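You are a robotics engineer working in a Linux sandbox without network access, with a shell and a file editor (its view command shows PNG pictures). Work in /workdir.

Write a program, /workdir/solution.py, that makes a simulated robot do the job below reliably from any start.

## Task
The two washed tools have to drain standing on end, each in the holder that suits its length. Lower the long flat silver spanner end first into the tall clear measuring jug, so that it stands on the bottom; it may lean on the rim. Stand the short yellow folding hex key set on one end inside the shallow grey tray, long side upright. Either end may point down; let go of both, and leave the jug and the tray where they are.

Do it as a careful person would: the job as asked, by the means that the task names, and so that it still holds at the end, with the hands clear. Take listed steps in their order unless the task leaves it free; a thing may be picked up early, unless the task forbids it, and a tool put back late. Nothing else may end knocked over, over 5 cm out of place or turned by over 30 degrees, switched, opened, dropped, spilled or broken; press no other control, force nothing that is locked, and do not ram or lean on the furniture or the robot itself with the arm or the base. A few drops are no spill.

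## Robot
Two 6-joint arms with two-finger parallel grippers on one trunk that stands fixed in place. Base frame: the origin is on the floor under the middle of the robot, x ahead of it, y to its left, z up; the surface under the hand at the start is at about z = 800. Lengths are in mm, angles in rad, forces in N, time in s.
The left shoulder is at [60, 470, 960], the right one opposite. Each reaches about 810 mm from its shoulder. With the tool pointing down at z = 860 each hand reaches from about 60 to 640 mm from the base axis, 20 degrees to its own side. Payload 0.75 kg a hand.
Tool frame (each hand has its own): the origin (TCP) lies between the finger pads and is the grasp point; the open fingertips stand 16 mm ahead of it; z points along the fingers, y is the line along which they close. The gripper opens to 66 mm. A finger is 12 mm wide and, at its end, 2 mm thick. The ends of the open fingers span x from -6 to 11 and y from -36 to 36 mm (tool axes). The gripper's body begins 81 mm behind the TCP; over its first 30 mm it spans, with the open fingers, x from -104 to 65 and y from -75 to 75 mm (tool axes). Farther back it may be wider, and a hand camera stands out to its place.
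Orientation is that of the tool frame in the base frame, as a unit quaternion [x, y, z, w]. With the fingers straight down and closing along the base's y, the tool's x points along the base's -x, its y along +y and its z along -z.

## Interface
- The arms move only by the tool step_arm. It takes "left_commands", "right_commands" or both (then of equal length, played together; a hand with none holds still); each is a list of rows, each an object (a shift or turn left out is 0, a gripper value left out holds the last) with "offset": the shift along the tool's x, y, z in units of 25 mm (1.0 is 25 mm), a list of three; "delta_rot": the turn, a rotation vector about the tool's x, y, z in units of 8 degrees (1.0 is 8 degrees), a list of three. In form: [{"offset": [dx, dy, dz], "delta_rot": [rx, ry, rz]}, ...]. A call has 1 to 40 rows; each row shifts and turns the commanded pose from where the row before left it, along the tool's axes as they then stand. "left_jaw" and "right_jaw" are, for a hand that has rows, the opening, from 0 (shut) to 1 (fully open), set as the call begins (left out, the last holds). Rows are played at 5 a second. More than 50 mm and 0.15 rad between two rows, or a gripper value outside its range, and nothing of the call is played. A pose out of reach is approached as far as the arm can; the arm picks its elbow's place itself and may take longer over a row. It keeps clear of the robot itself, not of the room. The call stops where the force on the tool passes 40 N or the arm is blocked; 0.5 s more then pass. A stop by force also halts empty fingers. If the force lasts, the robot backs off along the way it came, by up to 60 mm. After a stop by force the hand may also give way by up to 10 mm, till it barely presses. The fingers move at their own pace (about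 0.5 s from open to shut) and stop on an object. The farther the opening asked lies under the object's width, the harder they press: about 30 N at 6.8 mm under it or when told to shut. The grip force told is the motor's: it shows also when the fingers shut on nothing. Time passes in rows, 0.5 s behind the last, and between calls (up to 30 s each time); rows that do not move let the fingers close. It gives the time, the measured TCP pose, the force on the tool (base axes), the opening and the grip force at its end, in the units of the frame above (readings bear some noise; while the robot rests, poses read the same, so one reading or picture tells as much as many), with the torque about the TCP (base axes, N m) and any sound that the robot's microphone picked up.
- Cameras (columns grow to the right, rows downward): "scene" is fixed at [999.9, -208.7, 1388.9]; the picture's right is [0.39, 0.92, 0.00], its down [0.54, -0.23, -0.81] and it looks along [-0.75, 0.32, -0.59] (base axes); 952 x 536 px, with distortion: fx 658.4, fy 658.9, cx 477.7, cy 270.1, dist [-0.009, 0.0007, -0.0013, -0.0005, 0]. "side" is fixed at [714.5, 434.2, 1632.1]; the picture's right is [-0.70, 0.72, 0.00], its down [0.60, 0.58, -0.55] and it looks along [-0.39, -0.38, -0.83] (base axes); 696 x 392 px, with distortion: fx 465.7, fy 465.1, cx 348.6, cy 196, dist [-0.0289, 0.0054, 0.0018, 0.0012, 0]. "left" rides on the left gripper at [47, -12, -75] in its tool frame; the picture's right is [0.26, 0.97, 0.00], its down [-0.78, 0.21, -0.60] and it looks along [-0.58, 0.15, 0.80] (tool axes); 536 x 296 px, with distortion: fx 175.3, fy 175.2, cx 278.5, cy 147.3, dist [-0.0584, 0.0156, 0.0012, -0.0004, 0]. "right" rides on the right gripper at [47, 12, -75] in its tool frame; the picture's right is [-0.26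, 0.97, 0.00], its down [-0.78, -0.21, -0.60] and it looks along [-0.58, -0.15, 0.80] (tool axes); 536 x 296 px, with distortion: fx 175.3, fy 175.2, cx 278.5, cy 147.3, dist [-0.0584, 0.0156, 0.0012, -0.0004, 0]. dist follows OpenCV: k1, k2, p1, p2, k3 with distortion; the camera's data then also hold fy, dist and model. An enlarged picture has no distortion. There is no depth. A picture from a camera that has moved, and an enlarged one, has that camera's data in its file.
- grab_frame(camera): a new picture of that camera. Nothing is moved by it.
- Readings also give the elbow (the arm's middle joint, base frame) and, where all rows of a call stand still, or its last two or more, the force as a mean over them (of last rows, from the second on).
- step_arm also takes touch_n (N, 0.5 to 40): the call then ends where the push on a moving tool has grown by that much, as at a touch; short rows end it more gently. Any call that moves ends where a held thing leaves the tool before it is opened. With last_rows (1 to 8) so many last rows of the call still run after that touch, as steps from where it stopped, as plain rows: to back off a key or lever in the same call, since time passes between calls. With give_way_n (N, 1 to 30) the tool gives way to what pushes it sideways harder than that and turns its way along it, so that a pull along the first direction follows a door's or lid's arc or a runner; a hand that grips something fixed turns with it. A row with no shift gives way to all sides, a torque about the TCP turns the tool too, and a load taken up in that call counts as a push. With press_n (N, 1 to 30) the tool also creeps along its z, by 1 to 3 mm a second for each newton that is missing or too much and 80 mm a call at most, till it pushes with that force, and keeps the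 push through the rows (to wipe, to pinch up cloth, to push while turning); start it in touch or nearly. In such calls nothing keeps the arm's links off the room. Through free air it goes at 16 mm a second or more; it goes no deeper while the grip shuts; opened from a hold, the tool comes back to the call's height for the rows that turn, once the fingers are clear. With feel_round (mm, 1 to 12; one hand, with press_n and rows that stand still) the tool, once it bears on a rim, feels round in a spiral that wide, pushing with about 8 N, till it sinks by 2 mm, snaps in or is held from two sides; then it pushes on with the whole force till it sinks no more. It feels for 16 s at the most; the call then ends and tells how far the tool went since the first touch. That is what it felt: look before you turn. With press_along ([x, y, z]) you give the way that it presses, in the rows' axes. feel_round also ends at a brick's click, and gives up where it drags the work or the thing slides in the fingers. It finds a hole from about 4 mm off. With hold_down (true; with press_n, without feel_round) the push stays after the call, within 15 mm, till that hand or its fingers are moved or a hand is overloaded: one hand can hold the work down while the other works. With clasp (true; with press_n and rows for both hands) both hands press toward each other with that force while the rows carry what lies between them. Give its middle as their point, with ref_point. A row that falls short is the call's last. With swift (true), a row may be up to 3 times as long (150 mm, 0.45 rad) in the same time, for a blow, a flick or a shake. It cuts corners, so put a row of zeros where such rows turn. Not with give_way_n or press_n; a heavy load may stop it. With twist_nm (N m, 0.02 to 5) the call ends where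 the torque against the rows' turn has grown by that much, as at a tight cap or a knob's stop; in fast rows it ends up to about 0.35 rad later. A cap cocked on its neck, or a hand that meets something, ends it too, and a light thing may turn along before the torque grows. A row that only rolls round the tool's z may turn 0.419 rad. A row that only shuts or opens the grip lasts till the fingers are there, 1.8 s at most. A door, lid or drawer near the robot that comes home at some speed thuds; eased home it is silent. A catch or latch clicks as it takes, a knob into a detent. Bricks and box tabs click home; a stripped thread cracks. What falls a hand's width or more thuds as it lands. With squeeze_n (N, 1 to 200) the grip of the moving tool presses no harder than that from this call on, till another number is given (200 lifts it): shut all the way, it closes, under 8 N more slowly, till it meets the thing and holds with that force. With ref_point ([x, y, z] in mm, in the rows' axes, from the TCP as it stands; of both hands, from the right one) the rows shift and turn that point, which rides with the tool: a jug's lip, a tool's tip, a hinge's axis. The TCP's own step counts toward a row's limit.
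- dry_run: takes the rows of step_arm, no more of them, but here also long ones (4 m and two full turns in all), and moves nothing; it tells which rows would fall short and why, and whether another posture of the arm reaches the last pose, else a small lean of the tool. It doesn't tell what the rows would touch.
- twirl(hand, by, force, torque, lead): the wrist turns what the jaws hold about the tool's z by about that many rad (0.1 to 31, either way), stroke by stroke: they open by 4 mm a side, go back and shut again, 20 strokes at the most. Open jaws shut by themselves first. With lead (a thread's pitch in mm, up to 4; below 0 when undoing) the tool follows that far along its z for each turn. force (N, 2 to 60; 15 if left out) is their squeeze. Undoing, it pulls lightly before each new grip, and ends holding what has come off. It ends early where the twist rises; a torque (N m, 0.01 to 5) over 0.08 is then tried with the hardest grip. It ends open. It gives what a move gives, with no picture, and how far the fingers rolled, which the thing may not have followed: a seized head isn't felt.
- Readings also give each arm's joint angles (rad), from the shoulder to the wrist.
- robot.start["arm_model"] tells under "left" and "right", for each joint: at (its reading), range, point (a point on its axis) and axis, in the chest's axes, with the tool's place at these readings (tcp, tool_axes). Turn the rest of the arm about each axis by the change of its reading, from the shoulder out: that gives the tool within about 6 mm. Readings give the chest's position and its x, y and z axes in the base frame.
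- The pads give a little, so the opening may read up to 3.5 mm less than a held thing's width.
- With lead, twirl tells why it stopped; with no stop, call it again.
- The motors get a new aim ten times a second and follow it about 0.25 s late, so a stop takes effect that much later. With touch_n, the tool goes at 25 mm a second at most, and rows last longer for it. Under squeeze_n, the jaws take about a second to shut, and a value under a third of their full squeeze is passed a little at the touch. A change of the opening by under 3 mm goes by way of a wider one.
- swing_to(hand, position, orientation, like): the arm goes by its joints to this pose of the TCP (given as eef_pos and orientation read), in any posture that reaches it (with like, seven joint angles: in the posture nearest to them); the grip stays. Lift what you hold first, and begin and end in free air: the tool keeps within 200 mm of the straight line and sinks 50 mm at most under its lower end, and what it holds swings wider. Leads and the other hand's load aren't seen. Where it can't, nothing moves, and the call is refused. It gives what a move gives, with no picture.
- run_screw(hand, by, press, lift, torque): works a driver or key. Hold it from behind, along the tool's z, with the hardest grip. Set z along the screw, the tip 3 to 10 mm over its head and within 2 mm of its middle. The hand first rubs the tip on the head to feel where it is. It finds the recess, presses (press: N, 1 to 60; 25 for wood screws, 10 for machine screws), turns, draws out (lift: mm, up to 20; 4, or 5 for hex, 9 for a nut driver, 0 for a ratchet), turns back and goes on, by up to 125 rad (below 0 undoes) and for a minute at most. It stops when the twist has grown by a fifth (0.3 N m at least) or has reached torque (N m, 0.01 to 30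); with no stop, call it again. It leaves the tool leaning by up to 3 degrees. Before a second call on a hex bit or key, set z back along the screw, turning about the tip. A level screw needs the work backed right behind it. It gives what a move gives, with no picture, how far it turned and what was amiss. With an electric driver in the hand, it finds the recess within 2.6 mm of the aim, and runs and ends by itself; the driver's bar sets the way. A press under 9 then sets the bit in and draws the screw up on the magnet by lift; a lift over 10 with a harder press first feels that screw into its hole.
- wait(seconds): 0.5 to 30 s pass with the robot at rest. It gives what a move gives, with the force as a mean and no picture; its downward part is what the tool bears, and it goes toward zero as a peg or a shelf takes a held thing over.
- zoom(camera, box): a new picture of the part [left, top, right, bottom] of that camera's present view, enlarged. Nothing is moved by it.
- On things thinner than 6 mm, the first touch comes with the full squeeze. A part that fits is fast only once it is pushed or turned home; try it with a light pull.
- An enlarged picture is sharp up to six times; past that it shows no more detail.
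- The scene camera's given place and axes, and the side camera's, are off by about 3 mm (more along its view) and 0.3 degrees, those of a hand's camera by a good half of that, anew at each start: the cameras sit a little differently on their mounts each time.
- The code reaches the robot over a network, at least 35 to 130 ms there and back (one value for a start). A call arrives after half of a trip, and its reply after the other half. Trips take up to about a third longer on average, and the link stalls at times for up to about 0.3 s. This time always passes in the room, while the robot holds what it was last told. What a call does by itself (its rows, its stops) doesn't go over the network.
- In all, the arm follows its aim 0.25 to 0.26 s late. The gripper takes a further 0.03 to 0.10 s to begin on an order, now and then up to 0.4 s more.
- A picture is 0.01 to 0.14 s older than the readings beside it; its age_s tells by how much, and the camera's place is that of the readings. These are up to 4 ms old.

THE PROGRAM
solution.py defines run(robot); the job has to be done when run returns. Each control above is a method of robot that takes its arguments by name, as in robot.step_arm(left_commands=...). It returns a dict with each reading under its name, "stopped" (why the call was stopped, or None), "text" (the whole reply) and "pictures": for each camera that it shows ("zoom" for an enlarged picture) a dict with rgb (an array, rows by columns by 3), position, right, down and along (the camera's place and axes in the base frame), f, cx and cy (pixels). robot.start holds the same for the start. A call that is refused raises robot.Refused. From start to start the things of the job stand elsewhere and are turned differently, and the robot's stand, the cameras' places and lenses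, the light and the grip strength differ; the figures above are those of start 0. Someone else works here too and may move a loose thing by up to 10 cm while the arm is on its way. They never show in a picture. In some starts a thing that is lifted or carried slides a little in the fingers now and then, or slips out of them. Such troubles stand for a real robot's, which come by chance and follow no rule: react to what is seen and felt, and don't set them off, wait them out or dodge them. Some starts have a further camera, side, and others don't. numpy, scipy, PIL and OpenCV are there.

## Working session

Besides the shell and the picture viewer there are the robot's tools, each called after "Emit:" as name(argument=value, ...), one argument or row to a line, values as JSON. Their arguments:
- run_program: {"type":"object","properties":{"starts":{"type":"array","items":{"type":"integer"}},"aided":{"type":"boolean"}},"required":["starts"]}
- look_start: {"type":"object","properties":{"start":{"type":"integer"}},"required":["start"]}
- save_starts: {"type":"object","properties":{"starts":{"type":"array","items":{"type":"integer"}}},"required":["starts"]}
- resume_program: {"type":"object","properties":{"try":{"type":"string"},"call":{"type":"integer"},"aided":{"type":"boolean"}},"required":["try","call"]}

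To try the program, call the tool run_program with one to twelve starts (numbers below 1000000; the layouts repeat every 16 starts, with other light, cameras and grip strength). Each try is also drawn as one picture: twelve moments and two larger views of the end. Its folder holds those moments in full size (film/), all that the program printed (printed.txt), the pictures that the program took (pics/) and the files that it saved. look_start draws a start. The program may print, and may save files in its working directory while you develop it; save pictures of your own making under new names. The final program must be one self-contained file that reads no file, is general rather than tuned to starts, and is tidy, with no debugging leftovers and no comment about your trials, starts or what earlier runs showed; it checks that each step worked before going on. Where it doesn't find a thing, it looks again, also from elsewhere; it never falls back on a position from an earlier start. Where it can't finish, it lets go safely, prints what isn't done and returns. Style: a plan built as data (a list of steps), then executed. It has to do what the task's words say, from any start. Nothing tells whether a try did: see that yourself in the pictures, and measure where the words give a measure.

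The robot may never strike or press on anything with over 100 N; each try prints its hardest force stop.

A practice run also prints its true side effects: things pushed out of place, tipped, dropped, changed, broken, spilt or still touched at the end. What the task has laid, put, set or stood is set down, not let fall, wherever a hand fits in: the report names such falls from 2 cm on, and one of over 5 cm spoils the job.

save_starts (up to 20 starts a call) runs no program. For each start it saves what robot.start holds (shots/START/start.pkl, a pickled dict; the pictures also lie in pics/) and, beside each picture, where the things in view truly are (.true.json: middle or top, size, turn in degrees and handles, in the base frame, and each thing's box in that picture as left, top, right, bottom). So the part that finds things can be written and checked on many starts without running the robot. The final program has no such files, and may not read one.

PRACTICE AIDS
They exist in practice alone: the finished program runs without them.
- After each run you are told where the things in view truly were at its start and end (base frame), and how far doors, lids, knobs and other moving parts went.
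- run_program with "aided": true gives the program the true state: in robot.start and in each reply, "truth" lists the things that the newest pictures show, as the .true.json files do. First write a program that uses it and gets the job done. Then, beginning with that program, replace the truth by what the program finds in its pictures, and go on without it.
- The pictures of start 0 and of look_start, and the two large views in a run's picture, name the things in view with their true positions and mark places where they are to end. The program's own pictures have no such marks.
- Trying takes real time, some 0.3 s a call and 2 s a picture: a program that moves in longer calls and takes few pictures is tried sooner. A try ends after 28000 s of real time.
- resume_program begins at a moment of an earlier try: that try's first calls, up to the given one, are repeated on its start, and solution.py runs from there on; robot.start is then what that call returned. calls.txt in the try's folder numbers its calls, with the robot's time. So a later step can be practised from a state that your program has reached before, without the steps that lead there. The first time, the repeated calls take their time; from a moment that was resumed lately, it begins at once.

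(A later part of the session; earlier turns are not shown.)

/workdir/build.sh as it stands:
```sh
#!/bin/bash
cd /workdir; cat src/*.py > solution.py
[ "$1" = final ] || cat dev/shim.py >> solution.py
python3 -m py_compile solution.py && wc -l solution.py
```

Emit:
run_program(
  starts=[120,121,122,123,124,125,126,127,128,129],
  aided=true,
)

```text
start 120: the program ran to its end; ended at 140 s after 86 calls; force stops 0; side effects: none; picture: runs/026_start120/film.png
truly, at the start (base frame, mm): spanner middle [403.0, -245.0, 805.0], turned 125.0 degrees; jug top [456.0, -7.0, 804.0], turned -11.0 degrees; hex key set middle [377.0, 261.0, 814.0], turned -164.0 degrees; clip tray top [380.0, 150.0, 804.0], turned -90.0 degrees; measuring jug middle [470.0, -10.0, 872.0], turned -11.0 degrees; hose clips tray middle [380.0, 150.0, 822.0], turned -90.0 degrees; loose bypass pump outlet elbow middle [503.0, 321.0, 851.0], turned to 0.0 degrees (shut 0.0, open -90.0); test front clamp lever middle [545.0, 50.0, 851.0], turned to 42.0 degrees (shut 0.0, open 42.0); test front clamp arm middle [587.0, 50.0, 845.0], turned to 80.0 degrees (shut 0.0, open 80.0); bypass pump middle [565.0, 405.0, 847.0], turned -90.0 degrees; loose bypass pump inlet elbow middle [627.0, 321.0, 851.0], turned to 0.0 degrees (shut 0.0, open -90.0); pressure switch pump middle [564.0, -341.0, 847.0], turned -90.0 degrees; black pump lead middle [642.0, -247.0, 806.0]; red pump lead middle [639.0, -253.0, 806.0]; loose switch pump outlet elbow middle [503.0, -414.0, 851.0], turned to 0.0 degrees (shut 0.0, open -90.0); loose bypass pump connector middle [673.0, 358.0, 807.0], turned -86.0 degrees
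truly, at the end (base frame, mm): spanner middle [460.0, 12.0, 900.0], turned 71.0 degrees; jug top [455.0, -9.0, 804.0], turned -11.0 degrees; hex key set middle [397.0, 143.0, 856.0], turned 140.0 degrees; clip tray top [380.0, 150.0, 804.0], turned -90.0 degrees; hose clips tray middle [380.0, 150.0, 822.0], turned -90.0 degrees
truly, parts that move: loose bypass pump outlet elbow turns from 0 (shut) to -90 (open) degrees: 0 at the start, 0 to 0 on the way, 0 at the end; test front clamp lever turns from 0 (shut) to 42 (open) degrees: 42 at the start, 42 to 42 on the way, 42 at the end; test front clamp arm turns from 0 (shut) to 80 (open) degrees: 80 at the start, 80 to 80 on the way, 80 at the end; loose bypass pump inlet elbow turns from 0 (shut) to -90 (open) degrees: 0 at the start, 0 to 0 on the way, 0 at the end; loose switch pump outlet elbow turns from 0 (shut) to -90 (open) degrees: 0 at the start, 0 to 0 on the way, 0 at the end; test rear clamp arm turns from 0 (shut) to 80 (open) degrees: 80 at the start, 80 to 80 on the way, 80 at the end; loose switch pump inlet elbow turns from 0 (shut) to -90 (open) degrees: 0 at the start, 0 to 0 on the way, 0 at the end; test rear clamp lever turns from 0 (shut) to 42 (open) degrees: 42 at the start, 42 to 42 on the way, 42 at the end
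Done: stand the spanner in the jug.
Done: stand the hex key set in the tray.

start 121: the program ran to its end; ended at 160 s after 98 calls; force stops 0; side effects: none; picture: runs/026_start121/film.png
truly, at the start (base frame, mm): spanner middle [376.0, -183.0, 805.0], turned 60.0 degrees; jug top [316.0, 9.0, 804.0], turned 2.0 degrees; hex key set middle [287.0, 370.0, 814.0], turned 73.0 degrees; clip tray top [494.0, 228.0, 804.0], turned 87.0 degrees; measuring jug middle [331.0, 9.0, 872.0], turned 2.0 degrees; loose bypass pump outlet elbow middle [503.0, 371.0, 851.0], turned to 0.0 degrees (shut 0.0, open -90.0); hose clips tray middle [494.0, 228.0, 822.0], turned 87.0 degrees; loose bypass pump inlet elbow middle [627.0, 371.0, 851.0], turned to 0.0 degrees (shut 0.0, open -90.0); bypass pump middle [565.0, 455.0, 847.0], turned -90.0 degrees; test front clamp lever middle [545.0, 100.0, 851.0], turned to 42.0 degrees (shut 0.0, open 42.0); test front clamp arm middle [587.0, 100.0, 845.0], turned to 80.0 degrees (shut 0.0, open 80.0); loose bypass pump connector middle [673.0, 408.0, 807.0], turned -86.0 degrees; red pump lead middle [639.0, 532.0, 806.0]; black pump lead middle [642.0, 538.0, 806.0]; test rear clamp arm middle [733.0, 100.0, 845.0], turned to 80.0 degrees (shut 0.0, open 80.0); pressure switch pump middle [564.0, -291.0, 847.0], turned -90.0 degrees
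truly, at the end (base frame, mm): spanner middle [311.0, 29.0, 899.0], turned -86.0 degrees; jug top [316.0, 9.0, 804.0], turned 2.0 degrees; hex key set middle [496.0, 223.0, 856.0], turned 71.0 degrees; clip tray top [494.0, 228.0, 804.0], turned 87.0 degrees; measuring jug middle [330.0, 9.0, 872.0], turned 2.0 degrees
truly, parts that move: loose bypass pump outlet elbow turns from 0 (shut) to -90 (open) degrees: 0 at the start, 0 to 0 on the way, 0 at the end; loose bypass pump inlet elbow turns from 0 (shut) to -90 (open) degrees: 0 at the start, 0 to 0 on the way, 0 at the end; test front clamp lever turns from 0 (shut) to 42 (open) degrees: 42 at the start, 42 to 42 on the way, 42 at the end; test front clamp arm turns from 0 (shut) to 80 (open) degrees: 80 at the start, 80 to 80 on the way, 80 at the end; test rear clamp arm turns from 0 (shut) to 80 (open) degrees: 80 at the start, 80 to 80 on the way, 80 at the end; loose switch pump outlet elbow turns from 0 (shut) to -90 (open) degrees: 0 at the start, 0 to 0 on the way, 0 at the end; loose switch pump inlet elbow turns from 0 (shut) to -90 (open) degrees: 0 at the start, 0 to 0 on the way, 0 at the end; test rear clamp lever turns from 0 (shut) to 42 (open) degrees: 42 at the start, 42 to 42 on the way, 42 at the end
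call 13 spanner, straddle tool: the spanner seems to have been moved
Done: stand the spanner in the jug.
Done: stand the hex key set in the tray.

start 122: the program ran to its end; ended at 183 s after 103 calls; force stops 0; side effects: none; picture: runs/026_start122/film.png
truly, at the start (base frame, mm): spanner middle [392.0, -195.0, 805.0], turned -10.0 degrees; jug top [561.0, -51.0, 804.0], turned 77.0 degrees; hex key set middle [464.0, 355.0, 814.0], turned 6.0 degrees; clip tray top [589.0, 161.0, 804.0], turned 126.0 degrees; measuring jug middle [564.0, -37.0, 872.0], turned 77.0 degrees; hose clips tray middle [589.0, 161.0, 822.0], turned 126.0 degrees; loose bypass pump outlet elbow middle [603.0, 321.0, 851.0], turned to 0.0 degrees (shut 0.0, open -90.0); test front clamp lever middle [645.0, 50.0, 851.0], turned to 42.0 degrees (shut 0.0, open 42.0); test front clamp arm middle [687.0, 50.0, 845.0], turned to 80.0 degrees (shut 0.0, open 80.0)
truly, at the end (base frame, mm): spanner middle [578.0, -45.0, 900.0], turned 30.0 degrees; jug top [558.0, -53.0, 804.0], turned 77.0 degrees; hex key set middle [586.0, 170.0, 856.0], turned 84.0 degrees; clip tray top [589.0, 161.0, 804.0], turned 126.0 degrees
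truly, parts that move: loose bypass pump outlet elbow turns from 0 (shut) to -90 (open) degrees: 0 at the start, 0 to 0 on the way, 0 at the end; test front clamp lever turns from 0 (shut) to 42 (open) degrees: 42 at the start, 42 to 42 on the way, 42 at the end; test front clamp arm turns from 0 (shut) to 80 (open) degrees: 80 at the start, 80 to 80 on the way, 80 at the end; loose switch pump outlet elbow turns from 0 (shut) to -90 (open) degrees: 0 at the start, 0 to 0 on the way, 0 at the end; loose switch pump inlet elbow turns from 0 (shut) to -90 (open) degrees: 0 at the start, 0 to 0 on the way, 0 at the end; test rear clamp arm turns from 0 (shut) to 80 (open) degrees: 80 at the start, 80 to 80 on the way, 80 at the end; test rear clamp lever turns from 0 (shut) to 42 (open) degrees: 42 at the start, 42 to 42 on the way, 42 at the end; vacuum gauge needle turns from -122 (shut) to 122 (open) degrees: -120 at the start, -120 to -120 on the way, -120 at the end
call 10 spanner, reach for tool: the hand's camera does not show the spanner
call 60 hex key set, reach for tool: the hex key set seems to have been moved
Done: stand the spanner in the jug.
Done: stand the hex key set in the tray.

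start 123: the program ran to its end; ended at 163 s after 91 calls; force stops 0; side effects: none; picture: runs/026_start123/film.png
truly, at the start (base frame, mm): spanner middle [513.0, -274.0, 805.0], turned 74.0 degrees; jug top [451.0, -27.0, 804.0], turned 4.0 degrees; hex key set middle [543.0, 246.0, 814.0], turned 44.0 degrees; clip tray top [374.0, 147.0, 804.0], turned -112.0 degrees; measuring jug middle [466.0, -26.0, 872.0], turned 4.0 degrees; hose clips tray middle [374.0, 147.0, 822.0], turned -112.0 degrees; test front clamp lever middle [645.0, 0.0, 851.0], turned to 42.0 degrees (shut 0.0, open 42.0); loose bypass pump outlet elbow middle [603.0, 271.0, 851.0], turned to 0.0 degrees (shut 0.0, open -90.0); test front clamp arm middle [687.0, 0.0, 845.0], turned to 80.0 degrees (shut 0.0, open 80.0)
truly, at the end (base frame, mm): spanner middle [462.0, -12.0, 899.0], turned -125.0 degrees; jug top [450.0, -28.0, 804.0], turned 4.0 degrees; hex key set middle [372.0, 143.0, 856.0], turned 20.0 degrees; clip tray top [374.0, 147.0, 804.0], turned -112.0 degrees; hose clips tray middle [374.0, 147.0, 822.0], turned -112.0 degrees
truly, parts that move: test front clamp lever turns from 0 (shut) to 42 (open) degrees: 42 at the start, 42 to 42 on the way, 42 at the end; loose bypass pump outlet elbow turns from 0 (shut) to -90 (open) degrees: 0 at the start, 0 to 0 on the way, 0 at the end; test front clamp arm turns from 0 (shut) to 80 (open) degrees: 80 at the start, 80 to 80 on the way, 80 at the end; loose switch pump outlet elbow turns from 0 (shut) to -90 (open) degrees: 0 at the start, 0 to 0 on the way, 0 at the end; loose switch pump inlet elbow turns from 0 (shut) to -90 (open) degrees: 0 at the start, 0 to 0 on the way, 0 at the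 end; test rear clamp arm turns from 0 (shut) to 80 (open) degrees: 80 at the start, 80 to 80 on the way, 80 at the end; loose bypass pump inlet elbow turns from 0 (shut) to -90 (open) degrees: 0 at the start, 0 to 0 on the way, 0 at the end; test rear clamp lever turns from 0 (shut) to 42 (open) degrees: 42 at the start, 42 to 42 on the way, 42 at the end
Done: stand the spanner in the jug.
Done: stand the hex key set in the tray.

start 124: the program ran to its end; ended at 141 s after 83 calls; force stops 0; side effects: none; picture: runs/026_start124/film.png
truly, at the start (base frame, mm): spanner middle [440.0, -234.0, 805.0], turned -5.0 degrees; jug top [419.0, -55.0, 804.0], turned -16.0 degrees; hex key set middle [418.0, 375.0, 814.0], turned 113.0 degrees; clip tray top [485.0, 139.0, 804.0], turned -34.0 degrees; measuring jug middle [433.0, -59.0, 872.0], turned -16.0 degrees; test front clamp lever middle [545.0, 0.0, 851.0], turned to 42.0 degrees (shut 0.0, open 42.0); hose clips tray middle [485.0, 139.0, 822.0], turned -34.0 degrees; test front clamp arm middle [587.0, 0.0, 845.0], turned to 80.0 degrees (shut 0.0, open 80.0); loose bypass pump outlet elbow middle [503.0, 271.0, 851.0], turned to 0.0 degrees (shut 0.0, open -90.0); bypass pump middle [565.0, 355.0, 847.0], turned -90.0 degrees; loose bypass pump inlet elbow middle [627.0, 271.0, 851.0], turned to 0.0 degrees (shut 0.0, open -90.0); pressure switch pump middle [564.0, -391.0, 847.0], turned -90.0 degrees; test rear clamp arm middle [733.0, 0.0, 845.0], turned to 80.0 degrees (shut 0.0, open 80.0); black pump lead middle [642.0, -297.0, 806.0]; red pump lead middle [639.0, -303.0, 806.0]
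truly, at the end (base frame, mm): spanner middle [416.0, -36.0, 899.0], turned -88.0 degrees; jug top [419.0, -56.0, 804.0], turned -16.0 degrees; hex key set middle [491.0, 143.0, 856.0], turned 14.0 degrees; clip tray top [485.0, 139.0, 804.0], turned -34.0 degrees
truly, parts that move: test front clamp lever turns from 0 (shut) to 42 (open) degrees: 42 at the start, 42 to 42 on the way, 42 at the end; test front clamp arm turns from 0 (shut) to 80 (open) degrees: 80 at the start, 80 to 80 on the way, 80 at the end; loose bypass pump outlet elbow turns from 0 (shut) to -90 (open) degrees: 0 at the start, 0 to 0 on the way, 0 at the end; loose bypass pump inlet elbow turns from 0 (shut) to -90 (open) degrees: 0 at the start, 0 to 0 on the way, 0 at the end; test rear clamp arm turns from 0 (shut) to 80 (open) degrees: 80 at the start, 80 to 80 on the way, 80 at the end; loose switch pump outlet elbow turns from 0 (shut) to -90 (open) degrees: 0 at the start, 0 to 0 on the way, 0 at the end; loose switch pump inlet elbow turns from 0 (shut) to -90 (open) degrees: 0 at the start, 0 to 0 on the way, 0 at the end; test rear clamp lever turns from 0 (shut) to 42 (open) degrees: 42 at the start, 42 to 42 on the way, 42 at the end
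Done: stand the spanner in the jug.
Done: stand the hex key set in the tray.

start 125: the program ran to its end; ended at 164 s after 99 calls; force stops 0; side effects: none; picture: runs/026_start125/film.png
truly, at the start (base frame, mm): spanner middle [354.0, -133.0, 805.0], turned -110.0 degrees; jug top [510.0, -13.0, 804.0], turned 4.0 degrees; hex key set middle [480.0, 209.0, 814.0], turned -168.0 degrees; clip tray top [334.0, 123.0, 804.0], turned 179.0 degrees; hose clips tray middle [334.0, 123.0, 822.0], turned 179.0 degrees; measuring jug middle [525.0, -12.0, 872.0], turned 4.0 degrees; loose bypass pump outlet elbow middle [553.0, 321.0, 851.0], turned to 0.0 degrees (shut 0.0, open -90.0); test front clamp lever middle [595.0, 50.0, 851.0], turned to 42.0 degrees (shut 0.0, open 42.0); test front clamp arm middle [637.0, 50.0, 845.0], turned to 80.0 degrees (shut 0.0, open 80.0); loose bypass pump inlet elbow middle [677.0, 321.0, 851.0], turned to 0.0 degrees (shut 0.0, open -90.0); bypass pump middle [615.0, 405.0, 847.0], turned -90.0 degrees; loose bypass pump connector middle [723.0, 358.0, 807.0], turned -86.0 degrees; test rear clamp arm middle [783.0, 50.0, 845.0], turned to 80.0 degrees (shut 0.0, open 80.0)
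truly, at the end (base frame, mm): spanner middle [513.0, 4.0, 900.0], turned 89.0 degrees; jug top [510.0, -18.0, 804.0], turned 5.0 degrees; hex key set middle [335.0, 121.0, 856.0], turned -45.0 degrees; clip tray top [334.0, 123.0, 804.0], turned 179.0 degrees; hose clips tray middle [334.0, 123.0, 822.0], turned 179.0 degrees
truly, parts that move: loose bypass pump outlet elbow turns from 0 (shut) to -90 (open) degrees: 0 at the start, 0 to 0 on the way, 0 at the end; test front clamp lever turns from 0 (shut) to 42 (open) degrees: 42 at the start, 42 to 42 on the way, 42 at the end; test front clamp arm turns from 0 (shut) to 80 (open) degrees: 80 at the start, 80 to 80 on the way, 80 at the end; loose bypass pump inlet elbow turns from 0 (shut) to -90 (open) degrees: 0 at the start, 0 to 0 on the way, 0 at the end; test rear clamp arm turns from 0 (shut) to 80 (open) degrees: 80 at the start, 80 to 80 on the way, 80 at the end; loose switch pump outlet elbow turns from 0 (shut) to -90 (open) degrees: 0 at the start, 0 to 0 on the way, 0 at the end; loose switch pump inlet elbow turns from 0 (shut) to -90 (open) degrees: 0 at the start, 0 to 0 on the way, 0 at the end; test rear clamp lever turns from 0 (shut) to 42 (open) degrees: 42 at the start, 42 to 42 on the way, 42 at the end
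call 13 spanner, straddle tool: the spanner seems to have been moved
Done: stand the spanner in the jug.
Done: stand the hex key set in the tray.

start 126: the program ran to its end; ended at 140 s after 84 calls; force stops 0; side effects: none; picture: runs/026_start126/film.png
truly, at the start (base frame, mm): spanner middle [318.0, -200.0, 805.0], turned -126.0 degrees; jug top [519.0, -45.0, 804.0], turned 13.0 degrees; hex key set middle [492.0, 299.0, 814.0], turned 179.0 degrees; clip tray top [381.0, 144.0, 804.0], turned 96.0 degrees; measuring jug middle [533.0, -42.0, 872.0], turned 13.0 degrees; hose clips tray middle [381.0, 144.0, 822.0], turned 96.0 degrees; test front clamp lever middle [595.0, 50.0, 851.0], turned to 42.0 degrees (shut 0.0, open 42.0); pressure switch pump middle [614.0, -341.0, 847.0], turned -90.0 degrees; test front clamp arm middle [637.0, 50.0, 845.0], turned to 80.0 degrees (shut 0.0, open 80.0); loose bypass pump outlet elbow middle [553.0, 321.0, 851.0], turned to 0.0 degrees (shut 0.0, open -90.0); loose switch pump outlet elbow middle [553.0, -414.0, 851.0], turned to 0.0 degrees (shut 0.0, open -90.0); red pump lead middle [689.0, -253.0, 806.0]; black pump lead middle [692.0, -247.0, 806.0]
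truly, at the end (base frame, mm): spanner middle [521.0, -25.0, 900.0], turned 67.0 degrees; jug top [517.0, -46.0, 804.0], turned 14.0 degrees; hex key set middle [385.0, 140.0, 856.0], turned -57.0 degrees; clip tray top [381.0, 144.0, 804.0], turned 96.0 degrees; hose clips tray middle [381.0, 144.0, 822.0], turned 96.0 degrees
truly, parts that move: test front clamp lever turns from 0 (shut) to 42 (open) degrees: 42 at the start, 42 to 42 on the way, 42 at the end; test front clamp arm turns from 0 (shut) to 80 (open) degrees: 80 at the start, 80 to 80 on the way, 80 at the end; loose bypass pump outlet elbow turns from 0 (shut) to -90 (open) degrees: 0 at the start, 0 to 0 on the way, -0 at the end; loose switch pump outlet elbow turns from 0 (shut) to -90 (open) degrees: 0 at the start, 0 to 0 on the way, 0 at the end; loose switch pump inlet elbow turns from 0 (shut) to -90 (open) degrees: 0 at the start, 0 to 0 on the way, 0 at the end; test rear clamp arm turns from 0 (shut) to 80 (open) degrees: 80 at the start, 80 to 80 on the way, 80 at the end; test rear clamp lever turns from 0 (shut) to 42 (open) degrees: 42 at the start, 42 to 42 on the way, 42 at the end; vacuum gauge needle turns from -122 (shut) to 122 (open) degrees: -120 at the start, -120 to -120 on the way, -120 at the end
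Done: stand the spanner in the jug.
Done: stand the hex key set in the tray.

start 127: the program ran to its end; ended at 182 s after 99 calls; force stops 0; side effects: none; picture: runs/026_start127/film.png
truly, at the start (base frame, mm): spanner middle [300.0, -171.0, 805.0], turned 90.0 degrees; jug top [484.0, 7.0, 804.0], turned 169.0 degrees; hex key set middle [280.0, 283.0, 814.0], turned -107.0 degrees; clip tray top [441.0, 159.0, 804.0], turned 87.0 degrees; hose clips tray middle [441.0, 159.0, 822.0], turned 87.0 degrees; loose bypass pump outlet elbow middle [553.0, 321.0, 851.0], turned to 0.0 degrees (shut 0.0, open -90.0); measuring jug middle [470.0, 10.0, 872.0], turned 169.0 degrees; bypass pump middle [615.0, 405.0, 847.0], turned -90.0 degrees; loose bypass pump inlet elbow middle [677.0, 321.0, 851.0], turned to 0.0 degrees (shut 0.0, open -90.0); test front clamp lever middle [595.0, 50.0, 851.0], turned to 42.0 degrees (shut 0.0, open 42.0); test front clamp arm middle [637.0, 50.0, 845.0], turned to 80.0 degrees (shut 0.0, open 80.0); loose bypass pump connector middle [723.0, 358.0, 807.0], turned -86.0 degrees; red pump lead middle [689.0, 482.0, 806.0]; black pump lead middle [692.0, 488.0, 806.0]; bay five pump connector middle [490.0, 649.0, 807.0], turned -13.0 degrees; red pump lead middle [377.0, 671.0, 806.0]
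truly, at the end (base frame, mm): spanner middle [491.0, 21.0, 900.0], turned 57.0 degrees; jug top [482.0, 4.0, 804.0], turned 169.0 degrees; hex key set middle [444.0, 157.0, 856.0], turned -45.0 degrees; clip tray top [441.0, 159.0, 804.0], turned 87.0 degrees
truly, parts that move: loose bypass pump outlet elbow turns from 0 (shut) to -90 (open) degrees: 0 at the start, 0 to 0 on the way, 0 at the end; loose bypass pump inlet elbow turns from 0 (shut) to -90 (open) degrees: 0 at the start, 0 to 0 on the way, 0 at the end; test front clamp lever turns from 0 (shut) to 42 (open) degrees: 42 at the start, 42 to 42 on the way, 42 at the end; test front clamp arm turns from 0 (shut) to 80 (open) degrees: 80 at the start, 80 to 80 on the way, 80 at the end; loose switch pump outlet elbow turns from 0 (shut) to -90 (open) degrees: 0 at the start, 0 to 0 on the way, 0 at the end; loose switch pump inlet elbow turns from 0 (shut) to -90 (open) degrees: 0 at the start, 0 to 0 on the way, 0 at the end; test rear clamp arm turns from 0 (shut) to 80 (open) degrees: 80 at the start, 80 to 80 on the way, 80 at the end; test rear clamp lever turns from 0 (shut) to 42 (open) degrees: 42 at the start, 42 to 42 on the way, 42 at the end
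call 13 spanner, straddle tool: the spanner seems to have been moved
Done: stand the spanner in the jug.
Done: stand the hex key set in the tray.

start 128: the program ran to its end; ended at 143 s after 87 calls; force stops 0; side effects: none; picture: runs/026_start128/film.png
truly, at the start (base frame, mm): spanner middle [419.0, -162.0, 805.0], turned -169.0 degrees; jug top [458.0, 32.0, 804.0], turned 162.0 degrees; hex key set middle [470.0, 345.0, 814.0], turned 66.0 degrees; clip tray top [400.0, 196.0, 804.0], turned -87.0 degrees; measuring jug middle [444.0, 36.0, 872.0], turned 162.0 degrees; loose bypass pump outlet elbow middle [553.0, 371.0, 851.0], turned to 0.0 degrees (shut 0.0, open -90.0); hose clips tray middle [400.0, 196.0, 822.0], turned -87.0 degrees; bypass pump middle [615.0, 455.0, 847.0], turned -90.0 degrees; loose bypass pump inlet elbow middle [677.0, 371.0, 851.0], turned to 0.0 degrees (shut 0.0, open -90.0); test front clamp lever middle [595.0, 100.0, 851.0], turned to 42.0 degrees (shut 0.0, open 42.0); test front clamp arm middle [637.0, 100.0, 845.0], turned to 80.0 degrees (shut 0.0, open 80.0); pressure switch pump middle [614.0, -291.0, 847.0], turned -90.0 degrees; loose switch pump outlet elbow middle [553.0, -364.0, 851.0], turned to 0.0 degrees (shut 0.0, open -90.0); loose bypass pump connector middle [723.0, 408.0, 807.0], turned -86.0 degrees; red pump lead middle [689.0, 532.0, 806.0]; long brass hose barb middle [546.0, -393.0, 851.0], turned 90.0 degrees
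truly, at the end (base frame, mm): spanner middle [464.0, 57.0, 900.0], turned 52.0 degrees; jug top [456.0, 36.0, 804.0], turned 164.0 degrees; hex key set middle [406.0, 191.0, 856.0], turned 123.0 degrees; clip tray top [400.0, 196.0, 804.0], turned -87.0 degrees; hose clips tray middle [400.0, 196.0, 822.0], turned -87.0 degrees
truly, parts that move: loose bypass pump outlet elbow turns from 0 (shut) to -90 (open) degrees: 0 at the start, 0 to 0 on the way, 0 at the end; loose bypass pump inlet elbow turns from 0 (shut) to -90 (open) degrees: 0 at the start, 0 to 0 on the way, 0 at the end; test front clamp lever turns from 0 (shut) to 42 (open) degrees: 42 at the start, 42 to 42 on the way, 42 at the end; test front clamp arm turns from 0 (shut) to 80 (open) degrees: 80 at the start, 80 to 80 on the way, 80 at the end; loose switch pump outlet elbow turns from 0 (shut) to -90 (open) degrees: 0 at the start, 0 to 0 on the way, 0 at the end; loose switch pump inlet elbow turns from 0 (shut) to -90 (open) degrees: 0 at the start, 0 to 0 on the way, 0 at the end; test rear clamp arm turns from 0 (shut) to 80 (open) degrees: 80 at the start, 80 to 80 on the way, 80 at the end; test rear clamp lever turns from 0 (shut) to 42 (open) degrees: 42 at the start, 42 to 42 on the way, 42 at the end
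Done: stand the spanner in the jug.
Done: stand the hex key set in the tray.

start 129: the program ran to its end; ended at 197 s after 108 calls; force stops 0; side effects: none; picture: runs/026_start129/film.png
truly, at the start (base frame, mm): spanner middle [416.0, -227.0, 805.0], turned -2.0 degrees; jug top [396.0, -20.0, 804.0], turned -177.0 degrees; hex key set middle [356.0, 390.0, 814.0], turned -62.0 degrees; clip tray top [315.0, 220.0, 804.0], turned 172.0 degrees; measuring jug middle [381.0, -21.0, 872.0], turned -177.0 degrees; hose clips tray middle [315.0, 220.0, 822.0], turned 172.0 degrees; loose bypass pump outlet elbow middle [553.0, 321.0, 851.0], turned to 0.0 degrees (shut 0.0, open -90.0); test front clamp lever middle [595.0, 50.0, 851.0], turned to 42.0 degrees (shut 0.0, open 42.0); test front clamp arm middle [637.0, 50.0, 845.0], turned to 80.0 degrees (shut 0.0, open 80.0); bypass pump middle [615.0, 405.0, 847.0], turned -90.0 degrees; loose bypass pump inlet elbow middle [677.0, 321.0, 851.0], turned to 0.0 degrees (shut 0.0, open -90.0); pressure switch pump middle [614.0, -341.0, 847.0], turned -90.0 degrees
truly, at the end (base frame, mm): spanner middle [391.0, -2.0, 900.0], turned 113.0 degrees; jug top [397.0, -23.0, 804.0], turned -177.0 degrees; hex key set middle [319.0, 218.0, 856.0], turned 161.0 degrees; clip tray top [315.0, 220.0, 804.0], turned 172.0 degrees; hose clips tray middle [315.0, 220.0, 822.0], turned 172.0 degrees
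truly, parts that move: loose bypass pump outlet elbow turns from 0 (shut) to -90 (open) degrees: 0 at the start, 0 to 0 on the way, 0 at the end; test front clamp lever turns from 0 (shut) to 42 (open) degrees: 42 at the start, 42 to 42 on the way, 42 at the end; test front clamp arm turns from 0 (shut) to 80 (open) degrees: 80 at the start, 80 to 80 on the way, 80 at the end; loose bypass pump inlet elbow turns from 0 (shut) to -90 (open) degrees: 0 at the start, 0 to 0 on the way, 0 at the end; loose switch pump outlet elbow turns from 0 (shut) to -90 (open) degrees: 0 at the start, 0 to 0 on the way, 0 at the end; loose switch pump inlet elbow turns from 0 (shut) to -90 (open) degrees: 0 at the start, 0 to 0 on the way, 0 at the end; test rear clamp arm turns from 0 (shut) to 80 (open) degrees: 80 at the start, 80 to 80 on the way, 80 at the end; test rear clamp lever turns from 0 (shut) to 42 (open) degrees: 42 at the start, 42 to 42 on the way, 42 at the end
call 20 spanner, lift tool: stopped in row 7 (right hand): the held thing left the tool; the commanded pose is now the measured one
Done: stand the spanner in the jug.
Done: stand the hex key set in the tray.
```

View /workdir/runs/026_start129/film.png

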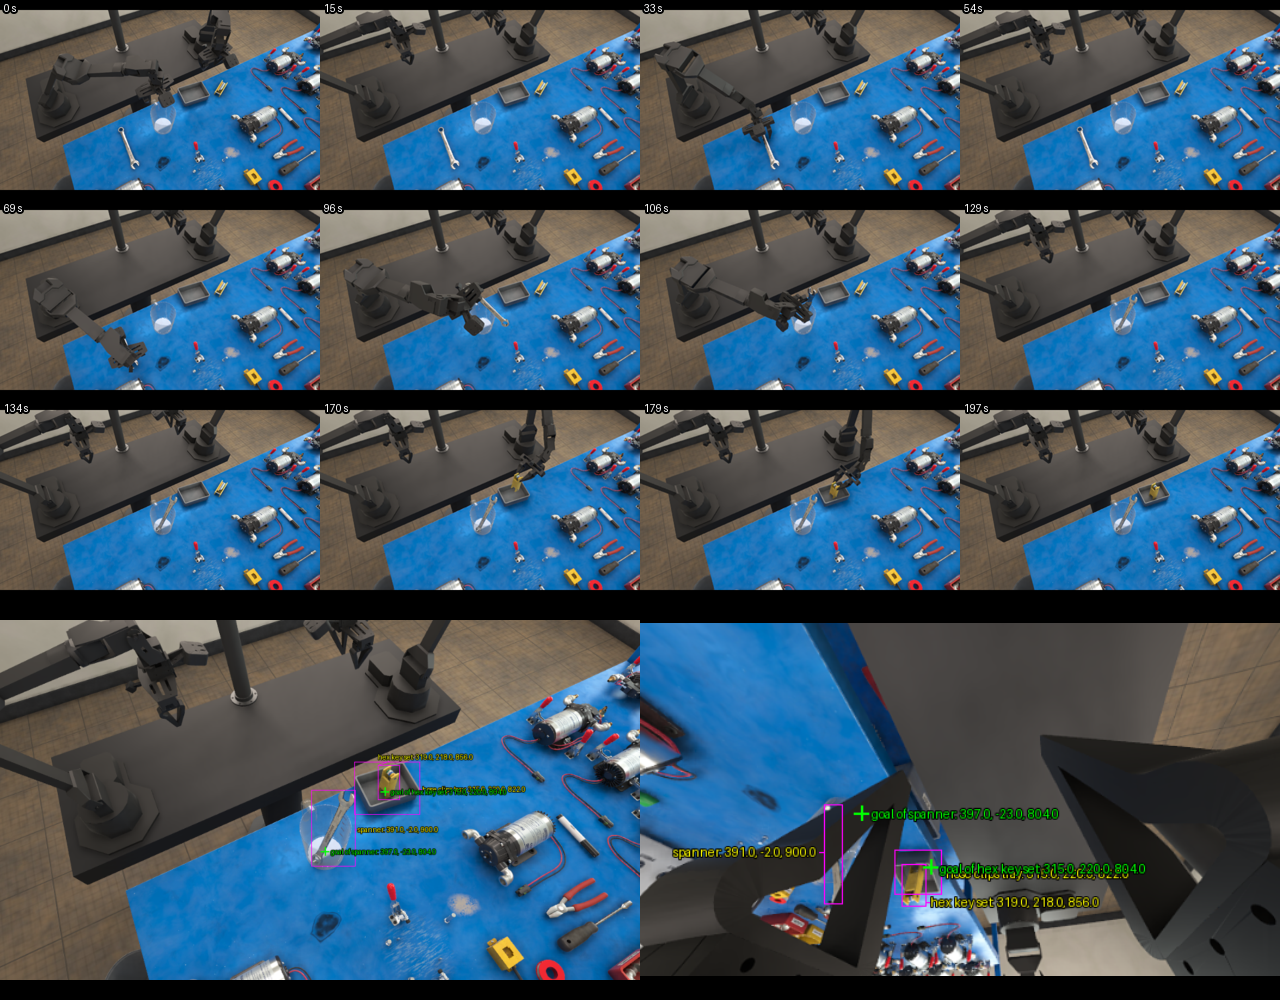

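```bash
cd /workdir; ./build.sh final; tail -8 solution.py; grep -n -i -E "pickle|open\(|truth|_NO_SIDE|start [0-9]" solution.py; cp solution.py /workdir/dev/final_v1.py
```

```text
1489 solution.py

def run(robot):
    rig = Rig(robot)
    bench = Bench(rig)
    jobs = [Job(rig, bench, SPANNER, JUG), Job(rig, bench, HEX_KEY_SET, TRAY)]
    execute([Step(job, action) for job in jobs for action in WHOLE_JOB], rig)
    for job in jobs:
        print(f"{'Done' if job.done else 'NOT done'}: stand the {job.tool.name} in the {job.holder.name}.")
```

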